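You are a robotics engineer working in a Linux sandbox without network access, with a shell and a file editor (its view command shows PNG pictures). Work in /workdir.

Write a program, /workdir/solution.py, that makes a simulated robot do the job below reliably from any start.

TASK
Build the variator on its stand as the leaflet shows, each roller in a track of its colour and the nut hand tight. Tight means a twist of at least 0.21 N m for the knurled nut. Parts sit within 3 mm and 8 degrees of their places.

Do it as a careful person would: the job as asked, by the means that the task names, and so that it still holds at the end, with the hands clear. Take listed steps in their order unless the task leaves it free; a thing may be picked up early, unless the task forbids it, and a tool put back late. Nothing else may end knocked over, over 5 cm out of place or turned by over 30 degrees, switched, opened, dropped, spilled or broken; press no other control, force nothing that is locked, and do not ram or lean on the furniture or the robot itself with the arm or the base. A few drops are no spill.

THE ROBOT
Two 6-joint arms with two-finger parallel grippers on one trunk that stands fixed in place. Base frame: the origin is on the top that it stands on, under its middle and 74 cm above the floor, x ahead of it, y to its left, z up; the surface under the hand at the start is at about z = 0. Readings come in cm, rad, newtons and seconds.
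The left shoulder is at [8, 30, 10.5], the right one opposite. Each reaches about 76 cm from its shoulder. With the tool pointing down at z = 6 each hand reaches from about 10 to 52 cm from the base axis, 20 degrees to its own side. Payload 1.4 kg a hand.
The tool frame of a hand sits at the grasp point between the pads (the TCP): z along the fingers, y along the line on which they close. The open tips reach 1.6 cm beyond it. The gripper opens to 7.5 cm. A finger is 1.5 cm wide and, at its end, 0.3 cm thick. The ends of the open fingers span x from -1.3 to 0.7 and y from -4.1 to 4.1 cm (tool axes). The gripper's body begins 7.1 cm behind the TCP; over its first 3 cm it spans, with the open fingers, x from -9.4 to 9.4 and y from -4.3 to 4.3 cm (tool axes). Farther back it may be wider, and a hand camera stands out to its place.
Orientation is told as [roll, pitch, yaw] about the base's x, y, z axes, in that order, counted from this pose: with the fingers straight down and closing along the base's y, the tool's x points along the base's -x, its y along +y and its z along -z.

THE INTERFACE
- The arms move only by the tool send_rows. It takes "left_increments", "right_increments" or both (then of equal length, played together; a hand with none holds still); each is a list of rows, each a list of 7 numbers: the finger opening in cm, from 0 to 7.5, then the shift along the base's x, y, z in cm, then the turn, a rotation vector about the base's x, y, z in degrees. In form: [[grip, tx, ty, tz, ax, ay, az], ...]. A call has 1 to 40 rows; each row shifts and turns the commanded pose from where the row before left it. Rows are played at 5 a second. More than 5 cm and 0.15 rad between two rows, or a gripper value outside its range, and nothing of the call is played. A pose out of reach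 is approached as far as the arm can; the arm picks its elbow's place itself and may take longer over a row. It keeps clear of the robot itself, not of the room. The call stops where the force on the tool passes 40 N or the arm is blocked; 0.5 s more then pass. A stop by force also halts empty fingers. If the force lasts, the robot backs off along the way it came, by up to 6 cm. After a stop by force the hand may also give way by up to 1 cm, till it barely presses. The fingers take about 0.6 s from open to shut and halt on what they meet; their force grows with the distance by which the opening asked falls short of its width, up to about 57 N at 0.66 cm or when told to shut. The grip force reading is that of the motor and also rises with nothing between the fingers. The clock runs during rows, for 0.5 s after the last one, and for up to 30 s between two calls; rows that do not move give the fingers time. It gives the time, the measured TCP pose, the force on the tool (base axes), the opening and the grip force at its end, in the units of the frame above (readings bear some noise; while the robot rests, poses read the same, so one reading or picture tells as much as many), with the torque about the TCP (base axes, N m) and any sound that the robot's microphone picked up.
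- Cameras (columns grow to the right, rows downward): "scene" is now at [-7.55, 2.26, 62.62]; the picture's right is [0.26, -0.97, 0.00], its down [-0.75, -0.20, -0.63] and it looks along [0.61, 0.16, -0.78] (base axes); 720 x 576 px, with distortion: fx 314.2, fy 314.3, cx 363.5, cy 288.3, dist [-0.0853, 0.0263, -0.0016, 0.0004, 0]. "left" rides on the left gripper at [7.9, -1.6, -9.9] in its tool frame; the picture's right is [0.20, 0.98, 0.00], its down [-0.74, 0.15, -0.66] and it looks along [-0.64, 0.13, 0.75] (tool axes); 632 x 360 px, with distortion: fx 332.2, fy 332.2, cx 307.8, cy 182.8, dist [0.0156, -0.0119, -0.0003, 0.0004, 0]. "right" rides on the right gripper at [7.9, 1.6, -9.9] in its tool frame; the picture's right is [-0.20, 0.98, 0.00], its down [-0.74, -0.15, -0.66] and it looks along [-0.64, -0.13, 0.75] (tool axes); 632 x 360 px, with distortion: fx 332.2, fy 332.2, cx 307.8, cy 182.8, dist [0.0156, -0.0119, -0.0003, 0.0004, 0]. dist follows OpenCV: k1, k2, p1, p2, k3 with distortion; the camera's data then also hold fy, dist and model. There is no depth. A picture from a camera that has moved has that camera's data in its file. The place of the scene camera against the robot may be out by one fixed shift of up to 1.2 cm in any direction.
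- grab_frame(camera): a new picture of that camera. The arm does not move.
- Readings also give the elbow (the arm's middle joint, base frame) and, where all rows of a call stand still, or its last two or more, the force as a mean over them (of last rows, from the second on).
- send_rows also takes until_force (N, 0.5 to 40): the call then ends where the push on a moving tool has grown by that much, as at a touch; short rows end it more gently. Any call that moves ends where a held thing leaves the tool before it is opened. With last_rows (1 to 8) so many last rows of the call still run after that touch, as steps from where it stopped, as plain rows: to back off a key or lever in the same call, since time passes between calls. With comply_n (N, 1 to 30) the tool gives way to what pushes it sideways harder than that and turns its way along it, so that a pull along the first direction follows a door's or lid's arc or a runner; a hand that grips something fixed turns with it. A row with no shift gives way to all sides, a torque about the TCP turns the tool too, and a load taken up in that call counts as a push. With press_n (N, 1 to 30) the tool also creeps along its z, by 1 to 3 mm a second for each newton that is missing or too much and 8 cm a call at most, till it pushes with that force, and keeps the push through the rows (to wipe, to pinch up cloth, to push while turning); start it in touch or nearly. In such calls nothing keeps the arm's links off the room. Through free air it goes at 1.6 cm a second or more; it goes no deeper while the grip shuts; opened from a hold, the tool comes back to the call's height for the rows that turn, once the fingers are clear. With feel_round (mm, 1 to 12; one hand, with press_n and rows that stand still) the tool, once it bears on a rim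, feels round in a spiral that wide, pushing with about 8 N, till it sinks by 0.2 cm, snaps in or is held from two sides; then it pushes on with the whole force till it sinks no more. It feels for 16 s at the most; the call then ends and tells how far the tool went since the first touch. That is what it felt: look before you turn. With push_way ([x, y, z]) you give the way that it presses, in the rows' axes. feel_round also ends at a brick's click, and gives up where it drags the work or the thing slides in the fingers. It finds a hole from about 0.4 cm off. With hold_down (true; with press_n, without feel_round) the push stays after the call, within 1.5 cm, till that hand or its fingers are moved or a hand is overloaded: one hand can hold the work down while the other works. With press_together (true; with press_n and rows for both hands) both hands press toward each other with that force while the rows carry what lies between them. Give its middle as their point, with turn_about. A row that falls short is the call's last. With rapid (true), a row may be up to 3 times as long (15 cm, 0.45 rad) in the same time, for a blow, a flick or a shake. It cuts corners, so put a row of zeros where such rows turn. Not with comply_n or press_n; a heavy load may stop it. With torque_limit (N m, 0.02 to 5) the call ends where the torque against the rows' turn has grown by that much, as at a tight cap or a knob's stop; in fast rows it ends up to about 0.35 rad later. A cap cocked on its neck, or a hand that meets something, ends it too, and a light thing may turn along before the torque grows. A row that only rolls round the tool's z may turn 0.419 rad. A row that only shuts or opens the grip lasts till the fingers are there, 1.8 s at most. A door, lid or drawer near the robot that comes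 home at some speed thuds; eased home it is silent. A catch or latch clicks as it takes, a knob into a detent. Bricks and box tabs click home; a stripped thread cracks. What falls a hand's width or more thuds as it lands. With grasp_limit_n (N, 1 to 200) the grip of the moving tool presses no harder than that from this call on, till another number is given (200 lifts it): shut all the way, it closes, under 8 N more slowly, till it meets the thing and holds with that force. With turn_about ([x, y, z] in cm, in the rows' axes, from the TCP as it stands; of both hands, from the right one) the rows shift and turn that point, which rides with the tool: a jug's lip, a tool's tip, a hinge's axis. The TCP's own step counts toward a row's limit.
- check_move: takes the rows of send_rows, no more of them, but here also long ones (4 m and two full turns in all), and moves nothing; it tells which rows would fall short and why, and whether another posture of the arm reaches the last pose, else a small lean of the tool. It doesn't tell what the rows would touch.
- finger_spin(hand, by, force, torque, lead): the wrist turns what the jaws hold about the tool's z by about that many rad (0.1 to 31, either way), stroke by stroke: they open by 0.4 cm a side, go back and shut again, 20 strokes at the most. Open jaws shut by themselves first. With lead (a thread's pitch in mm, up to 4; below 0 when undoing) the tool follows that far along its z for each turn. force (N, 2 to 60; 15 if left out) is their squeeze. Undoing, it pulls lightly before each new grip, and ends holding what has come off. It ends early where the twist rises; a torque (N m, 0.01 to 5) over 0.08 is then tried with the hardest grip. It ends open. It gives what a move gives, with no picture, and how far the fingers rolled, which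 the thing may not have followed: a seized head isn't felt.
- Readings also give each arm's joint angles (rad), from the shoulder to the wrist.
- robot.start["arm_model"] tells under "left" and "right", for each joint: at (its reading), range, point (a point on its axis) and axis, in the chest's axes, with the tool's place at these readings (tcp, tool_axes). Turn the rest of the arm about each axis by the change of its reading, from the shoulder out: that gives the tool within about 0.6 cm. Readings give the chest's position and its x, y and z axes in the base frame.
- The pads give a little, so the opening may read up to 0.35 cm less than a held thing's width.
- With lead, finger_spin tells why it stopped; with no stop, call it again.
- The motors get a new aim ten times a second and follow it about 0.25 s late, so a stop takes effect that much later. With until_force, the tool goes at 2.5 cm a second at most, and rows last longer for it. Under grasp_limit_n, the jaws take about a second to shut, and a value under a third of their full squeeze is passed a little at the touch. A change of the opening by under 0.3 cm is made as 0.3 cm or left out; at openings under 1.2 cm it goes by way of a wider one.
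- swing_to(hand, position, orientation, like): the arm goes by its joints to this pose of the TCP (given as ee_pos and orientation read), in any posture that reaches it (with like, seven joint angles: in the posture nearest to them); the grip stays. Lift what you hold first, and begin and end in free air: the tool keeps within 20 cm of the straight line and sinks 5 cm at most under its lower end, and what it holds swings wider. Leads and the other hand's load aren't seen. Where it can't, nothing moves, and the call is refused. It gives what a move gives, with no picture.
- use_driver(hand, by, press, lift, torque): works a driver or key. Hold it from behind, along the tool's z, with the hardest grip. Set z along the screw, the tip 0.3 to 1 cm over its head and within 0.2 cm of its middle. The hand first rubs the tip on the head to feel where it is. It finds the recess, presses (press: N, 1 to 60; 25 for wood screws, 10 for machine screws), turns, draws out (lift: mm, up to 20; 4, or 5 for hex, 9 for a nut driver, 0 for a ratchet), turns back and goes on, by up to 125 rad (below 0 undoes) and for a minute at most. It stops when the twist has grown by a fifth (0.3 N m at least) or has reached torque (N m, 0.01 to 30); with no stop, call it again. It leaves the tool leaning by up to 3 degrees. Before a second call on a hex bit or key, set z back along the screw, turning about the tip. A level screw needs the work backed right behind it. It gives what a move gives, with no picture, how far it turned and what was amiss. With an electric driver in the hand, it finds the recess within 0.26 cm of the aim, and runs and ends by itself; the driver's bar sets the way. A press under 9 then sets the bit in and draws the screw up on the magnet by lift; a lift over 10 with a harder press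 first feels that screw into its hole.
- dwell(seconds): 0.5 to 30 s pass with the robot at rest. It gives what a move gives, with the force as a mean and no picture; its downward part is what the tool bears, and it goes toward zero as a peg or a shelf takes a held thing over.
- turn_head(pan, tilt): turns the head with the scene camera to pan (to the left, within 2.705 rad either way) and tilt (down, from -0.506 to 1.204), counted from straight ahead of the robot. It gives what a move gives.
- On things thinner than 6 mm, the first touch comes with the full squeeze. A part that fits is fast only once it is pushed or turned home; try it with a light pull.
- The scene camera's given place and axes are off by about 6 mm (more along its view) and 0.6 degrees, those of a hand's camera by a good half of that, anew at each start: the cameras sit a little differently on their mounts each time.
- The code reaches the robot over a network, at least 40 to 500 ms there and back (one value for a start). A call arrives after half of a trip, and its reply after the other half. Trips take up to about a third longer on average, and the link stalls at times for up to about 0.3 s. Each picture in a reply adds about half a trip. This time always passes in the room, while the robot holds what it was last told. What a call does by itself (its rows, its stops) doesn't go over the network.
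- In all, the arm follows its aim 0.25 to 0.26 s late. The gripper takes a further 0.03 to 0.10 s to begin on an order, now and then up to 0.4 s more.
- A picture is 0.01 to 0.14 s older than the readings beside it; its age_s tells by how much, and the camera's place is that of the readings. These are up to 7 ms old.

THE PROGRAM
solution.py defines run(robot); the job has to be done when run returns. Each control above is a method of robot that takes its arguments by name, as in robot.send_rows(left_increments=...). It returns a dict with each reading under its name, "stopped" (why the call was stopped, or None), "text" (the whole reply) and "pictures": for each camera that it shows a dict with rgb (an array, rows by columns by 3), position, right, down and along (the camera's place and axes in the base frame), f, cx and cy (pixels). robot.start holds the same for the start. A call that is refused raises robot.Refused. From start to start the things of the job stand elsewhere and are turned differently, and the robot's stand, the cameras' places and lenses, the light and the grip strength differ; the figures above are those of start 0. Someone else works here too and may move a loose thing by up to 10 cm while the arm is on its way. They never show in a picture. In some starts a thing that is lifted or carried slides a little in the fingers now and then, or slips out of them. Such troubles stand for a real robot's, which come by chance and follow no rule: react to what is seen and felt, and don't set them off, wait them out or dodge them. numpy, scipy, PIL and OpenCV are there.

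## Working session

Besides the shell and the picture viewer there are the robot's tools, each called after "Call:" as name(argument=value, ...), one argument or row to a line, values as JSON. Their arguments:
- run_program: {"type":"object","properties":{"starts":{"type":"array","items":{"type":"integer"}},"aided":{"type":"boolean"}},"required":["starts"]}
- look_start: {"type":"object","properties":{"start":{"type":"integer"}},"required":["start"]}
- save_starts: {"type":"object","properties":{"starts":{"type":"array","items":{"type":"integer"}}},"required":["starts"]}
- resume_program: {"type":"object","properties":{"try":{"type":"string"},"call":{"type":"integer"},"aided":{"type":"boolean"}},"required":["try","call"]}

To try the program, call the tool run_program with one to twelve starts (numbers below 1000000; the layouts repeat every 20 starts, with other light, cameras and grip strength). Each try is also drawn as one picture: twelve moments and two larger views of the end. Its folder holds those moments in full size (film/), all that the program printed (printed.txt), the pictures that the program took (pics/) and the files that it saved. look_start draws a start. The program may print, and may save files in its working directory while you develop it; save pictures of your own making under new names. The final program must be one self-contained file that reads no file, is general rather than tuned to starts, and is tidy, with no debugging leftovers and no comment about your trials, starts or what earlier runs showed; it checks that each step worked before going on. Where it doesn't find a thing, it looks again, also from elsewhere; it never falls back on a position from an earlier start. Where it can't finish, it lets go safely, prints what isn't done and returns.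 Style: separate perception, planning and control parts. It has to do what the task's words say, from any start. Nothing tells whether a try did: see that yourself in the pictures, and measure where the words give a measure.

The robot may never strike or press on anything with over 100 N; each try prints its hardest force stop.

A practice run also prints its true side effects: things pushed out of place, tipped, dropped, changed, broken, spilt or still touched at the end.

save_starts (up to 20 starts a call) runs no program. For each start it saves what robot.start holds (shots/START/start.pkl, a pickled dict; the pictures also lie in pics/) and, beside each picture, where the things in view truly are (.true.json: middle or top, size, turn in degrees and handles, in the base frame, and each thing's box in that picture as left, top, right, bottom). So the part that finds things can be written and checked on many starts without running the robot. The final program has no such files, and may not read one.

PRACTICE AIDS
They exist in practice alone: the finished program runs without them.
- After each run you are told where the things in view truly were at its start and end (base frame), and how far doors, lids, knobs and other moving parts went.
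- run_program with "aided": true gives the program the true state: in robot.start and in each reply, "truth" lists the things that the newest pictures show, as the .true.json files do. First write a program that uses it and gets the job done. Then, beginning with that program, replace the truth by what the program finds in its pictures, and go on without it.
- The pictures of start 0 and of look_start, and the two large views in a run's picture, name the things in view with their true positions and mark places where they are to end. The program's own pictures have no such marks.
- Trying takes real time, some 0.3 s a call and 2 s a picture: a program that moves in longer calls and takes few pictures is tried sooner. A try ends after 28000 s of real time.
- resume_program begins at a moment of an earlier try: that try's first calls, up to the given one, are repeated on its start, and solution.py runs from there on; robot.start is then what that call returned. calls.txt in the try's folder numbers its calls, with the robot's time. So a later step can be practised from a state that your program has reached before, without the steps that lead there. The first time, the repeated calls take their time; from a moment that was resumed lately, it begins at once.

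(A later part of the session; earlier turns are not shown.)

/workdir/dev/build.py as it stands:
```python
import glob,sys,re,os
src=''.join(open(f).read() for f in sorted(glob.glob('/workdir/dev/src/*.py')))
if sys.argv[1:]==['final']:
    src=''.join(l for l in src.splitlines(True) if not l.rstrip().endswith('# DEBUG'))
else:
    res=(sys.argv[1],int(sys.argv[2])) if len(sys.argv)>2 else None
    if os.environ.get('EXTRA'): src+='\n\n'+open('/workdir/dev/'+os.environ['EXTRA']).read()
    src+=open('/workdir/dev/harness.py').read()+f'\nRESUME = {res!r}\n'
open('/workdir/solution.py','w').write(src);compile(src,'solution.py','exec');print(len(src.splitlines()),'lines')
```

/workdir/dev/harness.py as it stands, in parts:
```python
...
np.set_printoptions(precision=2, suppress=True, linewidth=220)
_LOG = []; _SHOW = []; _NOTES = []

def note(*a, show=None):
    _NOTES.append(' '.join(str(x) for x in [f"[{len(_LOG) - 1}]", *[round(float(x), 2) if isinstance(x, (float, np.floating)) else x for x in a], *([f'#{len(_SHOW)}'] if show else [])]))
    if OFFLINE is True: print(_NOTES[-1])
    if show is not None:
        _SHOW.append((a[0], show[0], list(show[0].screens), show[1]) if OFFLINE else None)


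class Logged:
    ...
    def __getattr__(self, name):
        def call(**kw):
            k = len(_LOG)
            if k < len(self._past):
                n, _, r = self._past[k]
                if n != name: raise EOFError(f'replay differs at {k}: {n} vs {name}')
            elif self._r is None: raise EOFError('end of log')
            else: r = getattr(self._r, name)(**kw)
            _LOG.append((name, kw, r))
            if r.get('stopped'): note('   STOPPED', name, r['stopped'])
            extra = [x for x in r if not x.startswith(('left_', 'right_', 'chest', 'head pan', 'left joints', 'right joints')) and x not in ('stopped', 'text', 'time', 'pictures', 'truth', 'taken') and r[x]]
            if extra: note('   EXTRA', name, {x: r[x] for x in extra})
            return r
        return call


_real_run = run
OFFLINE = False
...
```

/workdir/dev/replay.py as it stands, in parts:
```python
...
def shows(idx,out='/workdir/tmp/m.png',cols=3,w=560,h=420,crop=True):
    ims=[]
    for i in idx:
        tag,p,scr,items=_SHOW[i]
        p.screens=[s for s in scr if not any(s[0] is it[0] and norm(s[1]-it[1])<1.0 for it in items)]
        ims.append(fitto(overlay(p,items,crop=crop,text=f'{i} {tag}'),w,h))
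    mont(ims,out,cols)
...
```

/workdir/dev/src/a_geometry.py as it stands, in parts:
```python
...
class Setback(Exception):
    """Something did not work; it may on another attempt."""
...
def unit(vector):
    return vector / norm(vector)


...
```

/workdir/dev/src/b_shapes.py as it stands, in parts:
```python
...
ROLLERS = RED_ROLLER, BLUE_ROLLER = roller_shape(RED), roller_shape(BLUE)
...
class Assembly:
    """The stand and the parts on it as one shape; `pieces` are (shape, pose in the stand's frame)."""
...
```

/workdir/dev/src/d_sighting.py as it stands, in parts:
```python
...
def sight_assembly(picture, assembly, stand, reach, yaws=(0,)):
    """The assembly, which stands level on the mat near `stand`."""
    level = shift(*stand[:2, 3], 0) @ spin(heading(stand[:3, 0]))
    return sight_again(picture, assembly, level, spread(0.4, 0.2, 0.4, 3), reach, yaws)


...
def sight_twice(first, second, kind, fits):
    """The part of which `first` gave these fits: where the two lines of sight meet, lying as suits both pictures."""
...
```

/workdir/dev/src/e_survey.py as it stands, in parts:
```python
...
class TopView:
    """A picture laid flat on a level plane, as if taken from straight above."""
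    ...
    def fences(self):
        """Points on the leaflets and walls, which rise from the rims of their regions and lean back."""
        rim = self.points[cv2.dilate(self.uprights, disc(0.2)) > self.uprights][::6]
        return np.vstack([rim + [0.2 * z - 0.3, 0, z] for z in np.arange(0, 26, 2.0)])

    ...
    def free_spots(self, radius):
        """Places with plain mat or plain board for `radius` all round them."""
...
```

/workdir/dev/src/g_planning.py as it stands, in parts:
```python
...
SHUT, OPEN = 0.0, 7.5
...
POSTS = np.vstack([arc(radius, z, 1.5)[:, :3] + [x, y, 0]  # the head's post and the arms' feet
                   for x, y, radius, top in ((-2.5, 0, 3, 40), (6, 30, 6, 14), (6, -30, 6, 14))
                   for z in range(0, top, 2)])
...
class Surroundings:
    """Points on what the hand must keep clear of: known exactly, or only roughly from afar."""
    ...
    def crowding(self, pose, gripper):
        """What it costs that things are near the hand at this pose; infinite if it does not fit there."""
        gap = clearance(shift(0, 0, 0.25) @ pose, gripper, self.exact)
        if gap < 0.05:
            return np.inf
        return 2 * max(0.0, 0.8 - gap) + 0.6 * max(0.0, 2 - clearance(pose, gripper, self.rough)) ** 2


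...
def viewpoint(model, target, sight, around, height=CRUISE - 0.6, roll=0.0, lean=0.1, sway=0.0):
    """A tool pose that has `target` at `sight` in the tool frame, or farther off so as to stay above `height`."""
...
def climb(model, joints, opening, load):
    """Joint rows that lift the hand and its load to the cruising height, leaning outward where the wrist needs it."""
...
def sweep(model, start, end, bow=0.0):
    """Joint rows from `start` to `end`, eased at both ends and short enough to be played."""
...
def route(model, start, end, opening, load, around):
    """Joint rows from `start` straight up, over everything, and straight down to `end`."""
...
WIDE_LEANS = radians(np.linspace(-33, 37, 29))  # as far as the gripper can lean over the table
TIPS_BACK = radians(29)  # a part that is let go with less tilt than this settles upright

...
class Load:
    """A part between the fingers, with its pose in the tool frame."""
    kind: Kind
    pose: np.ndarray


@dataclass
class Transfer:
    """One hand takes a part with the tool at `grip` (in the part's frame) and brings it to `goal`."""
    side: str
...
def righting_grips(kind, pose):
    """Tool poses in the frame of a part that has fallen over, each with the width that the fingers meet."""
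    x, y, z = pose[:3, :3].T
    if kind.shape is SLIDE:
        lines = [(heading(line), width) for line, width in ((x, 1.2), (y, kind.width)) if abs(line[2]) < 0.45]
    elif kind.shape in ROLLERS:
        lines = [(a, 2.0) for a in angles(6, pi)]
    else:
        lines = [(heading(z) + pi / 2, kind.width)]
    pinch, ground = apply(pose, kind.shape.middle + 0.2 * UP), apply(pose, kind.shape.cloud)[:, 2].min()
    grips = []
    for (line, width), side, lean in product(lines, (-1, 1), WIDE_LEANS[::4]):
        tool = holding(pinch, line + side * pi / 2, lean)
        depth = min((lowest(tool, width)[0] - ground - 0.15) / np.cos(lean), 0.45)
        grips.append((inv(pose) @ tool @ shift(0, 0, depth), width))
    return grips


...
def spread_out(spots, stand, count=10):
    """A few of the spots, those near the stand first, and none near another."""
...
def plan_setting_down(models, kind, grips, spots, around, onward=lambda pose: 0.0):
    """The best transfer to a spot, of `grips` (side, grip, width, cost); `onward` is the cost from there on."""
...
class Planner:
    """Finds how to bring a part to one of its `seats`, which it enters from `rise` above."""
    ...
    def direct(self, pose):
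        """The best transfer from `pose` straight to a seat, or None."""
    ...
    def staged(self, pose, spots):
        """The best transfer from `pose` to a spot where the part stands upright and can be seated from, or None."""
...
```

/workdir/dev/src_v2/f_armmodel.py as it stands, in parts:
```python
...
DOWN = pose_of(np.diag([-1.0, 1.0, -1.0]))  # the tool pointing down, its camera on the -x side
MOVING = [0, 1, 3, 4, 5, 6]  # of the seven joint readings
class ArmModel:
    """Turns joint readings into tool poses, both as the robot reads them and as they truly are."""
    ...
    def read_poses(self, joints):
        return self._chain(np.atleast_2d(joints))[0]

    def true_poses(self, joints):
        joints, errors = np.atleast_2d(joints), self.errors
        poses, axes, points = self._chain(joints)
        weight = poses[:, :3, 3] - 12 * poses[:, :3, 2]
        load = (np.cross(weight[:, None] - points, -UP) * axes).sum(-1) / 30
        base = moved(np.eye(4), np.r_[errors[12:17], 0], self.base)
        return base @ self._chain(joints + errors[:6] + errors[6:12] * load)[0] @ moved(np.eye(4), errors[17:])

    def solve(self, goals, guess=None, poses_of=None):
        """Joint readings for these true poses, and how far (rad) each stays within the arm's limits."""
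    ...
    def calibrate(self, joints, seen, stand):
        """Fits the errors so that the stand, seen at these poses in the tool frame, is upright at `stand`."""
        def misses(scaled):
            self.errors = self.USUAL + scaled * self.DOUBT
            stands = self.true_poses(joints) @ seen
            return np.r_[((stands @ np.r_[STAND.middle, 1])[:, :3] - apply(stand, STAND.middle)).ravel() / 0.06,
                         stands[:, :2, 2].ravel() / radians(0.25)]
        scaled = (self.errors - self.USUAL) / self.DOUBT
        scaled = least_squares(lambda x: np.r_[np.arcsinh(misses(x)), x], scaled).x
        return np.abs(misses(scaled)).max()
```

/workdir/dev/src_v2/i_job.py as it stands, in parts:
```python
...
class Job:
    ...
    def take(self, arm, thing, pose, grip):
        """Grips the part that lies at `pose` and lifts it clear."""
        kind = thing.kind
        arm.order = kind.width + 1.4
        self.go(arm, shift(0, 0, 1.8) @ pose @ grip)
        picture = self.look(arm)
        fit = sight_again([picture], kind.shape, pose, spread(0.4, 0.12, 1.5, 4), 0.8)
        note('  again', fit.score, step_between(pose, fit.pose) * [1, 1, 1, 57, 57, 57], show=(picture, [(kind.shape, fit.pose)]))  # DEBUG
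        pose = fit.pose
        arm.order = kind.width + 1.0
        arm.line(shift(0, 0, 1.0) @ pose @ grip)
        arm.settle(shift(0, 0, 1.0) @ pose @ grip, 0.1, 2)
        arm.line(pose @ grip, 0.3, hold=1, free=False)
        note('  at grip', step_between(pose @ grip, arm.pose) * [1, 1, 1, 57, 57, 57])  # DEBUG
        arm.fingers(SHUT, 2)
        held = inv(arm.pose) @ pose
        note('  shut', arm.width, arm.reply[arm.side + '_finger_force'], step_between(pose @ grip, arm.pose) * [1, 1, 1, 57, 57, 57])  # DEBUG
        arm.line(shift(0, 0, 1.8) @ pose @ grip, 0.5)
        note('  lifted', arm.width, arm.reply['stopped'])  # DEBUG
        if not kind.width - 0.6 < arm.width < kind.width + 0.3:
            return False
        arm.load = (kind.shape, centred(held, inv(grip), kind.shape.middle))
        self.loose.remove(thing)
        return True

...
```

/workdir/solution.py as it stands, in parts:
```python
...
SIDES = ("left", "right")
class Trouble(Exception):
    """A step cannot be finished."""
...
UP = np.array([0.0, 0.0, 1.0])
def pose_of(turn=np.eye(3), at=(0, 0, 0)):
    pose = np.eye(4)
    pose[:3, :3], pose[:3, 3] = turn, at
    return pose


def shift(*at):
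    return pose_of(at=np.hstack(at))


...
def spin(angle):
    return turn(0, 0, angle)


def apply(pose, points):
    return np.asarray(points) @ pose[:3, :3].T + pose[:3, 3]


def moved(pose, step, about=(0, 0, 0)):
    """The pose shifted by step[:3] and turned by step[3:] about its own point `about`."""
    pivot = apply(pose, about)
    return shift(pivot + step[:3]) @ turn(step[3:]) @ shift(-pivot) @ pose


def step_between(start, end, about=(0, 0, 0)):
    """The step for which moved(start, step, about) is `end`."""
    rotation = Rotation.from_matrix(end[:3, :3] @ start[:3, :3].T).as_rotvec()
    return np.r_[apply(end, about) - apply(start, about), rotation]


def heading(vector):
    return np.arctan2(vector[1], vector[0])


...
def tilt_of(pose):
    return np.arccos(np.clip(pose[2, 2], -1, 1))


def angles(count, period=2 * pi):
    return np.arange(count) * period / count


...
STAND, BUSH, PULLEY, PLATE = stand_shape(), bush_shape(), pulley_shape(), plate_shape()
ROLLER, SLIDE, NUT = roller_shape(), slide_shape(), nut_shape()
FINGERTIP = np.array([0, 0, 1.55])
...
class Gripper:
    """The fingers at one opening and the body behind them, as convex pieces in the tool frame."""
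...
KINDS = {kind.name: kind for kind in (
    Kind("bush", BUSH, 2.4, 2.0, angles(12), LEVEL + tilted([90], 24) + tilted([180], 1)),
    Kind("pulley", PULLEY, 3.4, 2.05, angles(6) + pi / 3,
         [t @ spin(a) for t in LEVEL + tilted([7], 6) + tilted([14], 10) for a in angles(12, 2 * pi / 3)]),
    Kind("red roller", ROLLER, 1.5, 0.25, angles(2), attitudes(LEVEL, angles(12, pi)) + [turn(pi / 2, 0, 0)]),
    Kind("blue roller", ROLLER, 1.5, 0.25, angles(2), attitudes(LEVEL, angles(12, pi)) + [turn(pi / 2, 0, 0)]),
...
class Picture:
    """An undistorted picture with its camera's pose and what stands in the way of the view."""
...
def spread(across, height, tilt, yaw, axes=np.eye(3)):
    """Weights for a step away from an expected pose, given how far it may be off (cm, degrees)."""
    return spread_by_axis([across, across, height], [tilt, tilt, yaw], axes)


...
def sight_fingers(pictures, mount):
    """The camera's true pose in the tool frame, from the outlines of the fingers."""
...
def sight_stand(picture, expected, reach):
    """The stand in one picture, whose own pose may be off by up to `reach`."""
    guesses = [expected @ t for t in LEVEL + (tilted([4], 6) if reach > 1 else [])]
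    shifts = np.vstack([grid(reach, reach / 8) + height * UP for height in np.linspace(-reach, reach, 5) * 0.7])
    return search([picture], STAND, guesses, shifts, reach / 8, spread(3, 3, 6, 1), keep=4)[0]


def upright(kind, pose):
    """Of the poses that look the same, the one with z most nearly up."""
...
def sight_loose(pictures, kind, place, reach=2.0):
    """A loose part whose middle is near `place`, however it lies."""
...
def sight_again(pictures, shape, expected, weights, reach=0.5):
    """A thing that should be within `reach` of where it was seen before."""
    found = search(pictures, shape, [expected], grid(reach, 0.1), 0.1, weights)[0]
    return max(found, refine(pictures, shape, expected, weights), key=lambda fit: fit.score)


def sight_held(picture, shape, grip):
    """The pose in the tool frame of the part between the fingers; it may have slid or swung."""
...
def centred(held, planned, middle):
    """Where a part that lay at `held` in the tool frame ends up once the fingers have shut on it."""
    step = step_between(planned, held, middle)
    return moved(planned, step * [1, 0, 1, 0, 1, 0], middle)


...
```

```bash
cd /workdir/dev; sed -i 's/TIPS_BACK = radians(29)/TIPS_BACK = radians(31)/; s/WIDE_LEANS\[::4\]/WIDE_LEANS[::2]/' src/g_planning.py
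cat >> src/g_planning.py <<'E'


# ======================================================================================
# Planning: the steps of the leaflet
# ======================================================================================

@dataclass
class Step:
    """Parts of one kind go to their places, each of which is a list of equally good seats in the stand's frame."""
    kind: Kind
    places: list
    entry: float  # the height over its seat at which the part first meets something
    slack: float  # from this height it slides home by itself
    twist: float = radians(6)  # how far it may end turned about the upright

    @property
    def seats(self):
        return [seat for place in self.places for seat in place]

    def seat_of(self, pose):
        """The seat that a part with this pose in the stand's frame sits in, or None."""
        shape = self.kind.shape
        for seat in self.seats:
            off = step_between(seat, upright(self.kind, pose), shape.middle)
            turned = 0 if shape in (BUSH, NUT) else abs(off[5])
            if norm(off[:3]) < 0.28 and norm(off[3:5]) < 0.16 / shape.radius and turned < self.twist:
                return seat
        return None

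    def fill(self, seat):
        self.places = [place for place in self.places if not any(other is seat for other in place)]


ON_COLLAR = shift(0, 0, 3.0)
IN_TRACK = shift(2.9, 0, 2.22)  # this and the next two are in the pulley's frame
ON_BUSH = shift(0, 0, 2.6)
ON_RIB = shift(4.15, 0, 3.6)
ON_PLATE = shift(0, 0, 8.2)


def first_steps(way):
    """The bush, and the pulley with one of its ribs along `way`."""
    return [Step(KINDS["bush"], [[ON_COLLAR @ spin(a) for a in angles(12)]], 6.25, 4.0),
            Step(KINDS["pulley"], [[ON_COLLAR @ spin(way + a) for a in angles(6)]], 4.0, 1.5, pi / 6)]


def later_steps(pulley):
    """What goes into and onto the pulley."""
    def tracks(first):
        return [[pulley @ spin(first + a) @ IN_TRACK @ spin(b) for b in angles(2)] for a in angles(3)]
    return [Step(KINDS["red roller"], tracks(-pi / 6), 1.0, 0.4),
            Step(KINDS["blue roller"], tracks(pi / 6), 1.0, 0.4),
            Step(KINDS["ramp plate"], [[pulley @ spin(a) @ ON_BUSH for a in angles(3)]], 2.25, 0.7, radians(1.0)),
            Step(KINDS["slide piece"], [[pulley @ spin(a) @ ON_RIB] for a in angles(3)], 1.3, 0.25),
            Step(KINDS["nut"], [[ON_PLATE @ spin(a) for a in angles(12)]], 1.05, 1.0)]
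E
cat > src/h_arm.py <<'E'


# ======================================================================================
# Control: one arm
# ======================================================================================

FRICTION = np.array([2.2, 3.6, 4.2, 2.8, 2.4, 2.4]) * 1e-3  # how far each joint trails its command


class Arm:
    """Moves a hand to true poses, making up for the joints' errors and friction."""

    def __init__(self, robot, side):
        self.robot, self.side = robot, side
        self.model = ArmModel(robot.start, side)
        self._read(robot.start)
        self._restart()
        self.order = OPEN  # the opening that the fingers are told
        self.load = None
        first = Picture(robot.start["pictures"][side])
        first.gripper = Gripper(self.width)
        self.read_mount = inv(self.read_pose) @ first.pose
        self.mount = sight_fingers([first], self.read_mount)

    def _read(self, reply):
        rotation = Rotation.from_euler("xyz", reply[f"{self.side}_orientation"]).as_matrix()
        self.read_pose = pose_of(rotation, reply[f"{self.side}_ee_pos"]) @ DOWN
        guess = np.array(reply[f"{self.side}_joint angles"])[MOVING]
        self.joints = self.model.solve(self.read_pose, guess, self.model.read_poses)[0][0]
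        self.width = reply[f"{self.side}_grip_width"]
        self.reply = reply

    def _restart(self):
        """Takes the command to be where the hand is, as it is after a stop or a move of the robot's own."""
        self.wanted, self.command = self.joints.copy(), self.joints.copy()
        self.way = np.zeros(6)  # the side of its friction on which each joint is driven

    @property
    def pose(self):
        return self.model.true_poses(self.joints)[0]

    def look(self):
        """A picture from the hand's camera, at its true pose."""
        picture = Picture(self.robot.grab_frame(camera=self.side)["pictures"][self.side])
        picture.read_pose, picture.read_mount = picture.pose, inv(self.read_pose) @ picture.pose
        picture.gripper = Gripper(self.width)
        self.place_picture(picture)
        return picture

    def place_picture(self, picture):
        picture.joints = self.model.solve(picture.read_pose @ inv(self.read_mount), self.joints,
                                          self.model.read_poses)[0][0]
        picture.tool = self.model.true_poses(picture.joints)[0]
        picture.pose = picture.tool @ self.mount
        picture.screens = {picture.gripper: picture.tool}

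    def play(self, path, hold=1, free=True):
        """Drives the joints through the rows of `path`. `free` says that the hand ends out of touch."""
        slack = self.command - self.wanted - FRICTION * self.way
        commands = [self.command]
        for joints in path:
            change = joints - self.wanted
            self.way = np.where(np.abs(change) > 3e-4, np.sign(change), self.way)
            self.wanted = joints
            commands.append(joints + slack + FRICTION * self.way)
        poses = self.model.read_poses(np.array(commands + commands[-1:] * hold))
        steps = [step_between(a, b) for a, b in zip(poses, poses[1:])]
        rows = [[float(self.order), *step[:3].tolist(), *np.degrees(step[3:]).tolist()] for step in steps]
        self.command = commands[-1]
        for first in range(0, len(rows), 40):
            try:
                self._read(self.robot.send_rows(**{f"{self.side}_increments": rows[first:first + 40]}))
                stopped = self.reply["stopped"]
            except self.robot.Refused as refusal:
                stopped = str(refusal)
            if stopped:
                self._restart()
                raise Setback(f"the {self.side} arm stopped: {stopped}")
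        if free:
            self.wanted = self.joints.copy()

    def line(self, goal, pace=0.6, **options):
        """A straight move at `pace` cm a row."""
        start = self.model.true_poses(self.wanted)[0]
        step = step_between(start, goal, FINGERTIP)
        count = int(max(norm(step[:3]) / pace, norm(step[3:]) / 0.08)) + 1
        joints, room = self.model.solve([moved(start, step * (k + 1) / count, FINGERTIP) for k in range(count)],
                                        self.wanted)
        if room.min() < -0.03:
            raise Setback(f"the {self.side} arm cannot reach that far")
        self.play(joints, **options)

    def miss(self, goal):
        return step_between(goal, self.pose, FINGERTIP)

    def settle(self, goal, tolerance, tries):
        """Corrects until the fingertips read within `tolerance` of the goal across, and thrice that in height."""
        for _ in range(tries):
            miss = self.miss(goal)
            if norm(miss[:3] * [1, 1, 1 / 3]) < tolerance and norm(miss[3:]) < radians(0.6):
                break
            self.line(goal, 0.4)

    def lower(self, goal):
        """Goes straight down till it presses lightly on something; returns how far over `goal` it is then."""
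        height = self.miss(goal)[2]
        while height > -0.45:
            height = max(height - 1.2, -0.45)
            self.line(shift(0, 0, height) @ goal, 0.2, free=False)
            note('    lower', height, self.miss(goal) * DEG, self.reply[self.side + '_ft_force'])  # DEBUG
            if self.miss(goal)[2] > height + 0.6:
                break
        return self.miss(goal)[2]

    def fingers(self, opening):
        self.order = opening
        self.play([], hold=2, free=False)

    def holds(self, width):
        return self.order == SHUT and width - 0.6 < self.width < width + 0.4

    def rise(self):
        rows = climb(self.model, self.wanted, self.width, self.load)
        self.play([row for a, b in zip(rows, rows[1:]) for row in sweep(self.model, a, b)])

    def let_go(self):
        """Stops pressing, opens a little and rises."""
        self.line(self.pose, hold=0, free=False)
        self.fingers(min(self.width + 0.7, OPEN))
        self.load = None
        self.rise()

    def screw(self, **options):
        """The robot's own turning of what the jaws hold, which ends open."""
        self._read(self.robot.finger_spin(hand=self.side, **options))
        self._restart()
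        self.order, self.load = self.width, None
        return self.reply
E
cat > src/i_cell.py <<'E'


# ======================================================================================
# Control: both arms among the things on the table
# ======================================================================================

PARKED = np.array([0.0, -0.6, 2.1, -0.2, pi / 2, 0.0])  # joints: out of the way and out of the scene picture


class Cell:
    """The arms, and what is known of the things around them."""

    def __init__(self, robot):
        self.robot = robot
        self.arms = {side: Arm(robot, side) for side in SIDES}
        self.models = {side: arm.model for side, arm in self.arms.items()}
        self.assembly, self.stand = Assembly([(STAND, np.eye(4))]), None
        self.table = None  # the newest view from afar
        self.fixed = POSTS
        self.loose = []  # leads to the parts that are still to be fitted

    def around(self, but=None):
        """The surroundings, less any loose part that is near the place `but`."""
        loose = [lead.cloud for lead in self.loose if but is None or norm((lead.place - but)[:2]) > 3.2]
        exact = np.zeros((0, 3)) if self.stand is None else apply(self.stand, self.assembly.cloud)
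        return Surroundings(exact, np.vstack([self.fixed] + loose))

    def spots(self, kind):
        return spread_out(self.table.free_spots(kind.shape.radius + 1.6), self.stand)

    def go_joints(self, arm, joints):
        arm.play(route(arm.model, arm.wanted, joints, max(arm.width, arm.order), arm.load, self.around()))

    def park(self, arm):
        if np.abs(arm.joints - PARKED).max() > 0.1:
            self.go_joints(arm, PARKED)

    def go(self, arm, pose, over=False):
        """Brings the hand to the pose or, with `over`, to the cruising height above it."""
        for other in self.arms.values():
            if other is not arm:
                self.park(other)
        joints, room = arm.model.solve(pose)
        if room[0] < -0.02:
            raise Setback(f"the {arm.side} arm cannot reach that far")
        self.go_joints(arm, climb(arm.model, joints[0], arm.width, arm.load)[-1] if over else joints[0])

    def look(self, arm):
        picture = arm.look()
        picture.screens[self.assembly] = self.stand
        return picture

    def view(self, target, sight, rolls, arms=None):
        """A picture of the target from above by the nearest arm that can take it, or None."""
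        arms = arms or sorted(self.arms.values(), key=lambda arm: norm(target - arm.model.base) + 8 * (arm.joints[3] < 0))
        for arm, roll in product(arms, radians(rolls)):
            pose = viewpoint(arm.model, target, sight, self.around(), roll=roll)
            if pose is not None:
                arm.order = OPEN
                self.go(arm, pose)
                picture = self.look(arm)
                picture.arm, picture.roll = arm, np.degrees(roll)
                return picture
        return None


# ======================================================================================
# Control: looking for things
# ======================================================================================

HEAD_POSES = [(0.0, 1.1), (0.4, 1.0), (-0.4, 1.0)]
STAND_VIEWS = radians([(0, 10, 0), (-70, 5, -15), (-100, 28, 10), (0, 35, 0), (100, 28, -10), (70, 5, 15), (0, -8, 0)])
SWEEP = [(x, y) for x in (22, 40) for y in (-38, -19, 0, 19, 38)]  # looks at these places cover the table
IN_VIEW = (-2.5, 0, 9.5)  # in the tool frame: well in the picture, and between the open fingers


class Lookout:
    """Takes the cameras to where they show what is needed."""

    def __init__(self, cell):
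        self.cell = cell

    def _scene(self):
        cell = self.cell
        for arm in cell.arms.values():
            cell.park(arm)
        cell.table = TopView(Picture(cell.robot.grab_frame(camera="scene")["pictures"]["scene"]))
        cell.fixed = np.vstack([POSTS, cell.table.fences()])
        return cell.table

    def find_stand(self):
        for pan, tilt in HEAD_POSES:
            self.cell.robot.turn_head(pan=pan, tilt=tilt)
            self.cell.stand = self._scene().stand()
            if self.cell.stand is not None:
                return
        raise Trouble("the stand is not to be seen")

    def survey(self, wanted):
        """Looks over the table from afar; `wanted` tells how many parts of each kind are still loose."""
        cell = self.cell
        picture = self._scene().picture
        near, far = (sight_assembly(picture, cell.assembly, cell.stand, reach) for reach in (1, 12))
        note('survey', near.score, far.score, far.pose[:3, 3] - cell.stand[:3, 3])  # DEBUG
        if far.score > max(0.2, 1.3 * near.score) and norm(far.pose[:2, 3] - cell.stand[:2, 3]) > 1.2:
            cell.stand = shift(*far.pose[:2, 3], 0) @ spin(heading(cell.stand[:3, 0]))
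            self.register(cell.view(apply(cell.stand, 5 * UP), IN_VIEW, (0, 50, -50)), 2.5, radians(range(-56, 57, 8)))
        picture.screens = {cell.assembly: cell.stand}
        cell.loose = [lead for name, count in wanted.items() for lead in cell.table.leads(KINDS[name], cell.stand)[:count]]

    def calibrate(self, arm):
        """Learns the errors of the arm and its camera from views of the bare stand."""
        cell, stand = self.cell, self.cell.stand
        pictures, seen = [], {}

        def sight(picture, reach):
            fit = sight_stand(picture, stand, reach)
            note('stand', arm.side, fit.score, step_between(stand, fit.pose) * DEG, show=(picture, [(STAND, fit.pose)]))  # DEBUG
            seen.pop(picture, None)
            if fit.score > 0.3:
                seen[picture] = inv(picture.pose) @ fit.pose

        def learn():
            joints = np.array([picture.joints for picture in seen])
            return arm.model.calibrate(joints, arm.mount @ np.array(list(seen.values())), stand)

        for roll, lean, sway in STAND_VIEWS:
            pose = viewpoint(arm.model, apply(stand, 4 * UP), (-2.5, 0, 9), cell.around(),
                             10.5 if seen else 12.5, roll, lean, sway)
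            if pose is not None:
                cell.go(arm, pose)
                pictures.append(arm.look())
                sight(pictures[-1], 3.5 if len(seen) < 2 else 1.6)
                if seen:
                    learn()
        if len(seen) < 4:
            raise Setback(f"the {arm.side} camera does not show the stand")
        mounts = [step_between(arm.read_mount, picture.read_mount) for picture in pictures]
        arm.read_mount = moved(arm.read_mount, np.mean(mounts, 0))
        arm.mount = sight_fingers(pictures, arm.mount)
        for picture in pictures:
            arm.place_picture(picture)
            sight(picture, 1.2)
        misses = learn()
        note('calibrated', len(seen), misses, np.degrees(arm.model.errors[:6]), arm.model.errors[12:15])  # DEBUG
        if (misses < 4).sum() < max(4, len(misses) - 1):
            raise Setback(f"the {arm.side} arm's views of the stand disagree")

    def register(self, picture, reach=0.6, yaws=(0,)):
        """Takes the assembly to be where this picture shows it."""
        cell = self.cell
        if picture is None:
            raise Setback("no camera can be brought over the stand")
        fit = sight_assembly(picture, cell.assembly, cell.stand, reach, yaws)
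        note('    register', fit.score, step_between(cell.stand, fit.pose, cell.assembly.middle) * DEG)  # DEBUG
        if fit.score < 0.2:
            raise Setback("the assembly is not where it was")
        cell.stand = picture.screens[cell.assembly] = fit.pose

    def find(self, step, on_assembly):
        """The pose of a part for this step. `on_assembly` says that one may have been left there."""
        cell, kind = self.cell, step.kind
        top = np.r_[cell.stand[:2, 3], apply(step.seats[0], kind.shape.middle)[2] + 0.5]
        leads = [lead.place for lead in cell.table.leads(kind, cell.stand)[:8]]
        others = [np.r_[place, BOARD_TOP + kind.shape.half_height] for place in SWEEP]
        places = [top] * on_assembly + leads + [top] + others
        while places:
            place = places.pop(0)
            picture = cell.view(place, IN_VIEW, (-45, 45, 0, -90, 90))
            if picture is None:
                continue
            if place is top:
                self.register(picture)
            view = TopView(picture, place[2] - kind.shape.half_height, cell.table.uprights)
            near = [lead.place for lead in view.leads(kind, cell.stand) if norm(lead.place - place) < 13]
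            for candidate, reach in [(place, 3.0)] * any(place is lead for lead in leads) + [(at, 1.8) for at in near[:4]]:
                pose = self._examine(picture, kind, candidate, reach)
                if pose is not None:
                    return pose
            places = [other for other in places if not any(other is lead for lead in leads) or norm(other - place) > 5]
        raise Setback(f"no {kind.name} is to be seen")

    def _examine(self, first, kind, place, reach):
        """The pose of a part that this picture and a second one show near `place`, or None."""
        cell, shape = self.cell, kind.shape
        fits = sight_loose(first, kind, place, reach)
        place = apply(fits[0].pose, shape.middle)
        note('  first', kind.name, fits[0].score, place, np.degrees(tilt_of(upright(kind, fits[0].pose))), show=(first, [(shape, fits[0].pose)]))  # DEBUG
        fitted = [apply(cell.stand @ pose, shape.middle) for other, pose in cell.assembly.pieces if other is shape]
        if fits[0].score < 0.33 or any(norm(place - other) < 1.2 for other in fitted):
            return None
        rolls = sorted((-95, -45, 0, 45, 95), key=lambda roll: abs(abs(roll - first.roll) - 90))
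        second = cell.view(place, IN_VIEW, [roll for roll in rolls if abs(roll - first.roll) > 30], [first.arm])
        if second is None:
            return upright(kind, fits[0].pose) if fits[0].score > 0.45 else None
        if norm(place[:2] - cell.stand[:2, 3]) < 7:
            stand = cell.stand
            self.register(second)
            second.pose = stand @ inv(cell.stand) @ second.pose
            second.screens = {second.gripper: stand @ inv(cell.stand) @ second.tool, cell.assembly: stand}
            cell.stand = stand
        fit = sight_twice(first, second, kind, fits)
        note('  twice', kind.name, fit.score, apply(fit.pose, shape.middle), np.degrees(tilt_of(fit.pose)), np.degrees(heading(fit.pose[:3, 0])), show=(second, [(shape, fit.pose)]))  # DEBUG
        return fit.pose if fit.score > 0.33 else None

    def confirm(self, step, seat):
        """The pose in the stand's frame of the part that was let go at this seat, if it is seen to sit there."""
        cell, shape = self.cell, step.kind.shape
        place = apply(cell.stand @ seat, shape.middle)
        picture = cell.view(place, (-1, 0, 7.5), (0, -45, 45))
        if picture is not None:
            picture.screens[shape] = cell.stand @ seat
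        self.register(picture)
        fit = sight_again(picture, shape, cell.stand @ seat, spread(0.15, 0.03, 1.5, 3), 0.3)
        pose = inv(cell.stand) @ fit.pose
        note('confirm', step.kind.name, fit.score, step_between(seat, pose, shape.middle) * DEG, norm(pose[:2, 3]), show=(picture, [(shape, fit.pose), (cell.assembly, cell.stand)]))  # DEBUG
        return pose if fit.score > 0.33 and step.seat_of(pose) is not None else None
E
cat > src/j_job.py <<'E'


# ======================================================================================
# Control: handling the parts
# ======================================================================================

HOVER = 1.8  # the hand looks at a part from this far over its grip
NUDGES = 0.1 * np.array([(0, 0), (0, 0), (1, 0), (-1, 0), (0, 1), (0, -1), (2, 0), (-2, 0)])  # ahead and to the left


class Handler:
    """Takes parts, sets them down and puts them in their seats."""

    def __init__(self, cell, lookout):
        self.cell, self.lookout = cell, lookout

    def take(self, arm, kind, pose, plan):
        """Grips the part that lies at `pose` and lifts it clear."""
        closing = (pose @ plan.grip)[:3, 1]
        up = unit(UP - closing[2] * closing)
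        arm.order = plan.width + 1.4
        self.cell.go(arm, shift(HOVER * up) @ pose @ plan.grip)
        picture = self.cell.look(arm)
        fit = sight_again(picture, kind.shape, pose, spread(0.4, 0.12, 1.5, 4), 0.8)
        note('  hover', fit.score, step_between(pose, fit.pose, kind.shape.middle) * DEG, show=(picture, [(kind.shape, fit.pose)]))  # DEBUG
        if fit.score < 0.3:
            raise Setback(f"the {kind.name} is not where it was")
        goal = fit.pose @ plan.grip
        arm.order = plan.width + 1.0
        arm.line(shift(up) @ goal)
        arm.settle(shift(up) @ goal, 0.1, 2)
        arm.line(goal, 0.3, free=False)
        note('  at grip', arm.miss(goal) * DEG)  # DEBUG
        arm.fingers(SHUT)
        arm.load = Load(kind, centred(inv(arm.pose) @ fit.pose, inv(plan.grip), kind.shape.middle), plan.width)
        note('  shut', arm.width, arm.miss(goal) * DEG)  # DEBUG
        if arm.holds():
            arm.line(shift(HOVER * up) @ goal, 0.5)
        if not arm.holds():
            raise Setback(f"the fingers missed the {kind.name}")
        self._sight_load(arm)

    def _sight_load(self, arm):
        """Looks how the part lies between the fingers; returns the picture."""
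        picture, shape = self.cell.look(arm), arm.load.kind.shape
        fit = sight_held(picture, shape, arm.load.pose)
        note('  held', fit.score, show=(picture, [(shape, picture.tool @ fit.pose)]))  # DEBUG
        arm.load.pose = fit.pose
        picture.screens[shape] = picture.tool @ fit.pose
        return picture

    def _aim(self, arm, seat, reach):
        """Looks at the held part and at the assembly; returns the tool pose that seats the part."""
        self.lookout.register(self._sight_load(arm), reach)
        return self.cell.stand @ seat @ inv(arm.load.pose)

    def insert(self, arm, step, seat):
        """Lowers the held part into its seat, trying a little to each side if it catches."""
        cell, over = self.cell, shift(0, 0, step.entry + 0.35)
        cell.go(arm, cell.stand @ seat @ inv(arm.load.pose), over=True)
        goal = self._aim(arm, seat, 1.5)
        if cell.around().crowding(shift(0, 0, 0.1) @ goal, Gripper(arm.width)) == np.inf:
            raise Setback(f"the {step.kind.name} has slid too far in the fingers")
        cell.go(arm, over @ goal)
        for nudge in NUDGES:
            goal = self._aim(arm, seat, 0.4)
            goal = shift(apply(spin(heading(-goal[:3, 0])), np.r_[nudge, 0])) @ goal
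            arm.settle(over @ goal, 0.04, 6)
            note('    settled', nudge, arm.miss(over @ goal) * DEG)  # DEBUG
            if arm.lower(goal) < step.slack:
                return
            arm.line(over @ goal, 0.4)
        raise Setback(f"the {step.kind.name} does not go in")

    def set_down(self, arm, goal):
        """Puts the held part down at `goal` on the table."""
        tool = goal @ inv(arm.load.pose)
        self.cell.go(arm, shift(0, 0, 1.2) @ tool)
        arm.lower(tool)
        arm.let_go()

    def tighten(self, arm, seat):
        cell = self.cell
        for k in range(4):
            before = arm.pose
            reply = arm.screw(by=12.6 if k == 0 else 25, force=15, torque=0.3, lead=1.5)
            note('  spin', step_between(before, arm.pose, FINGERTIP) * DEG, arm.width, reply['text'].split('time:')[0], '...', reply['text'].split('head pan')[-1])  # DEBUG
            picture = cell.look(arm)
            fit = sight_again(picture, NUT, cell.stand @ seat @ shift(0, 0, 0.5), spread(0.05, 0.5, 1, 1))
            note('  nut', fit.score, step_between(cell.stand @ seat, fit.pose) * DEG, show=(picture, [(NUT, fit.pose)]))  # DEBUG
        arm.rise()

    def free_hands(self):
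        """Sets down what a hand still holds, and lifts the hands clear."""
        cell = self.cell
        for arm in cell.arms.values():
            if arm.holds():
                arm.rise()
                load = arm.load
                plan = plan_setting_down(cell.models, load.kind, [(arm.side, inv(load.pose), load.width, 0.0)],
                                         cell.spots(load.kind), cell.around())
                if not plan:
                    raise Trouble(f"there is no room to set the {load.kind.name} down")
                self.set_down(arm, plan.goal)
            elif arm.order == SHUT:
                arm.let_go()


# ======================================================================================
# The job
# ======================================================================================

ATTEMPTS = 8


class Job:
    def __init__(self, robot):
        self.cell = Cell(robot)
        self.lookout = Lookout(self.cell)
        self.handler = Handler(self.cell, self.lookout)
        self.wanted = {name: 3 if kind.shape in (*ROLLERS, SLIDE) else 1 for name, kind in KINDS.items()}

    def prepare(self):
        """Finds the stand and calibrates both arms on it."""
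        todo = list(self.cell.arms.values())
        for _ in range(4):
            try:
                self.lookout.find_stand()
                while todo:
                    self.lookout.calibrate(todo[-1])
                    todo.pop()
                return
            except Setback as setback:
                print(f"Again: {setback}.")
        raise Trouble("the arms cannot be calibrated on the stand")

    def attempt(self, step, again):
        """One go at one part. Returns its pose in the stand's frame once it is seen in a seat."""
        cell, kind = self.cell, step.kind
        self.handler.free_hands()
        self.lookout.survey(self.wanted)
        pose = self.lookout.find(step, again)
        if step.seat_of(inv(cell.stand) @ pose) is not None:
            return inv(cell.stand) @ pose
        planner = Planner(cell.models, kind, [cell.stand @ seat for seat in step.seats], step.entry + 0.35,
                          cell.around(but=apply(pose, kind.shape.middle)))
        plan = planner.direct(pose) or planner.staged(pose, cell.spots(kind))
        if not plan:
            raise Setback(f"no hand can take the {kind.name} as it lies")
        arm = cell.arms[plan.side]
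        note('plan', kind.name, plan.side, plan.seat, plan.cost, 'lean', np.degrees(np.arccos(-(np.array([pose, plan.goal]) @ plan.grip)[:, 2, 2])), plan.goal[:3, 3], arm.model.solve(np.array([pose, plan.goal]) @ plan.grip)[0].ravel())  # DEBUG
        self.handler.take(arm, kind, pose, plan)
        if plan.seat is None:
            self.handler.set_down(arm, plan.goal)
            return None
        seat = step.seats[plan.seat]
        self.handler.insert(arm, step, seat)
        if kind.shape is NUT:
            self.handler.tighten(arm, seat)
        else:
            arm.let_go()
        pose = self.lookout.confirm(step, seat)
        if pose is None:
            raise Setback(f"the {kind.name} is not seen in its seat")
        return pose

    def fit_one(self, step):
        again = False
        for _ in range(ATTEMPTS):
            try:
                pose = self.attempt(step, again)
            except Setback as setback:
                print(f"Again: {setback}.")
                note('SETBACK', setback)  # DEBUG
                pose, again = None, True
            if pose is not None:
                seat = step.seat_of(pose)
                step.fill(seat)
                pose = seat @ spin(heading((inv(seat) @ pose)[:3, 0]))
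                self.cell.assembly = Assembly(self.cell.assembly.pieces + [(step.kind.shape, pose)])
                self.wanted[step.kind.name] -= 1
                return pose
        raise Trouble(f"the {step.kind.name} could not be fitted")

    def run(self):
        self.prepare()
        bush, pulley = first_steps(heading(self.cell.stand[:3, 3] - self.cell.models["right"].base))
        self.fit_one(bush)
        for step in later_steps(self.fit_one(pulley)):
            while step.places:
                self.fit_one(step)

    def withdraw(self):
        """Empties the hands and takes them out of the way."""
        for _ in range(3):
            try:
                self.handler.free_hands()
                for arm in self.cell.arms.values():
                    self.cell.park(arm)
                return
            except (Setback, Trouble) as reason:
                print(f"While withdrawing: {reason}.")


def run(robot):
    job = Job(robot)
    try:
        job.run()
        print("The variator is built.")
    except Trouble as trouble:
        missing = ", ".join(f"{count} x {name}" for name, count in job.wanted.items() if count)
        print(f"Not done: {trouble}. Still to be fitted: {missing}.")
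    job.withdraw()
E
git mv 2>/dev/null; rm src/i_job.py
python - <<'E'
import re
p='src/g_planning.py';s=open(p).read()
s=s.replace('''    kind: Kind
    pose: np.ndarray


@dataclass
class Transfer''','''    kind: Kind
    pose: np.ndarray
    width: float


@dataclass
class Transfer''')
open(p,'w').write(s)
p='src/h_arm.py';s=open(p).read()
s=s.replace('''    def holds(self, width):
        return self.order == SHUT and width - 0.6 < self.width < width + 0.4''','''    def holds(self):
        return self.load is not None and -0.6 < self.width - self.load.width < 0.4''')
s=s.replace('''        self.play([row for a, b in zip(rows, rows[1:]) for row in sweep(self.model, a, b)])''','''        if len(rows) > 1:
            self.play([row for a, b in zip(rows, rows[1:]) for row in sweep(self.model, a, b)])''')
open(p,'w').write(s)
p='src/f_armmodel.py';s=open(p).read()
s=s.replace('''            return np.r_[((stands @ np.r_[STAND.middle, 1])[:, :3] - apply(stand, STAND.middle)).ravel() / 0.06,
                         stands[:, :2, 2].ravel() / radians(0.25)]''','''            return np.c_[((stands @ np.r_[STAND.middle, 1])[:, :3] - apply(stand, STAND.middle)) / 0.06,
                         stands[:, :2, 2] / radians(0.25)]''').replace("np.r_[np.arcsinh(misses(x)), x]","np.r_[np.arcsinh(misses(x)).ravel(), x]").replace("return np.abs(misses(scaled)).max()","return np.abs(misses(scaled)).max(1)")
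s=s.replace('''is upright at `stand`."""''','''is upright at `stand`.

        Returns how far each view still disagrees, as a multiple of its usual scatter.
        """''')
open(p,'w').write(s)
p='harness.py';s=open(p).read()
s=s.replace("list(show[0].screens), show[1])","dict(show[0].screens), show[1], show[0].pose)").replace("_LOG = [];","DEG = np.array([1, 1, 1, 57.3, 57.3, 57.3])\n_LOG = [];")
s=s.replace("""            if extra: note('   EXTRA', name, {x: r[x] for x in extra})
""","""            if extra: note('   EXTRA', name, {x: r[x] for x in extra})
            if not OFFLINE and name == 'grab_frame': open('notes.txt', 'w').write('\\n'.join(_NOTES) + '\\n')
""")
open(p,'w').write(s)
p='replay.py';s=open(p).read()
s=s.replace("""        tag,p,scr,items=_SHOW[i]
        p.screens=[s for s in scr if not any(s[0] is it[0] and norm(s[1]-it[1])<1.0 for it in items)]""","""        tag,p,scr,items,p.pose=_SHOW[i][0],*_SHOW[i][1:]
        p.screens=scr""").replace("tag,p,scr,items,p.pose=_SHOW[i][0],*_SHOW[i][1:]","tag,p,scr,items,pose=_SHOW[i];p.pose=pose")
open(p,'w').write(s)
E
python build.py; python -m pyflakes ../solution.py 2>&1 | head
```

```text
1838 lines
python3.13: No module named pyflakes
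```

```bash
cd /workdir/dev; cat > x_nut.py <<'E'
def _run(self):
    self.prepare()
    self.fit_one(later_steps(ON_COLLAR)[-1])
Job.run = _run
ATTEMPTS = 1
E
EXTRA=x_nut.py python build.py
```

```text
1845 lines
```

Call:
run_program(
  starts=[13],
  aided=true,
)

```text
start 13: the program ran to its end; ended at 450 s after 63 calls; force stops 0; side effects: none; picture: runs/011_start13/film.png
truly, at the start (base frame, cm): variator stand middle [30.1, -2.9, 4.6], turned -91.0 degrees; steel bush middle [23.1, 17.3, 2.9], turned -73.0 degrees; pulley face middle [42.1, 17.5, 3.9], turned -89.0 degrees; ramp plate middle [31.8, 33.8, 2.2], turned 37.0 degrees; red roller middle [45.5, -19.0, 1.9], turned 0.0 degrees; blue roller middle [38.5, -19.0, 1.9], turned 0.0 degrees; red roller middle [45.5, -26.0, 1.9], turned 0.0 degrees; blue roller middle [38.5, -26.0, 1.9], turned 0.0 degrees; red roller middle [45.5, -33.0, 1.9], turned 0.0 degrees; blue roller middle [38.5, -33.0, 1.9], turned 0.0 degrees; slide piece middle [30.6, -14.4, 1.7], turned 149.0 degrees; slide piece middle [25.9, -18.7, 1.7], turned 123.0 degrees; slide piece middle [24.6, -30.1, 1.7], turned 39.0 degrees; knurled nut middle [31.6, -33.6, 1.7], turned 92.0 degrees; roller parts board middle [36.0, -27.5, 0.8], turned -90.0 degrees; pulley parts board middle [35.5, 21.8, 1.8], turned -89.0 degrees
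truly, at the end (base frame, cm): variator stand middle [30.1, -2.9, 4.6], turned -91.0 degrees; steel bush middle [23.1, 17.3, 2.9], turned -73.0 degrees; pulley face middle [42.1, 17.5, 3.9], turned -89.0 degrees; ramp plate middle [31.8, 33.8, 2.2], turned 37.0 degrees; red roller middle [45.5, -19.0, 1.9], turned 0.0 degrees; blue roller middle [38.5, -19.0, 1.9], turned 0.0 degrees; red roller middle [45.5, -26.0, 1.9], turned 0.0 degrees; blue roller middle [38.5, -26.0, 1.9], turned 0.0 degrees; red roller middle [45.5, -33.0, 1.9], turned 0.0 degrees; blue roller middle [38.5, -33.0, 1.9], turned 0.0 degrees; slide piece middle [30.6, -14.4, 1.7], turned 149.0 degrees; slide piece middle [25.9, -18.7, 1.7], turned 123.0 degrees; slide piece middle [24.6, -30.1, 1.7], turned 39.0 degrees; knurled nut middle [30.1, -2.9, 9.8], turned -156.0 degrees; roller parts board middle [36.0, -27.5, 0.8], turned -90.0 degrees; pulley parts board middle [35.5, 21.8, 1.8], turned -89.0 degrees
Again: the nut is not seen in its seat.
Not done: the nut could not be fitted. Still to be fitted: 1 x bush, 1 x pulley, 3 x red roller, 3 x blue roller, 1 x ramp plate, 3 x slide piece, 1 x nut.
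real 452 cpu 29 calls 64
```

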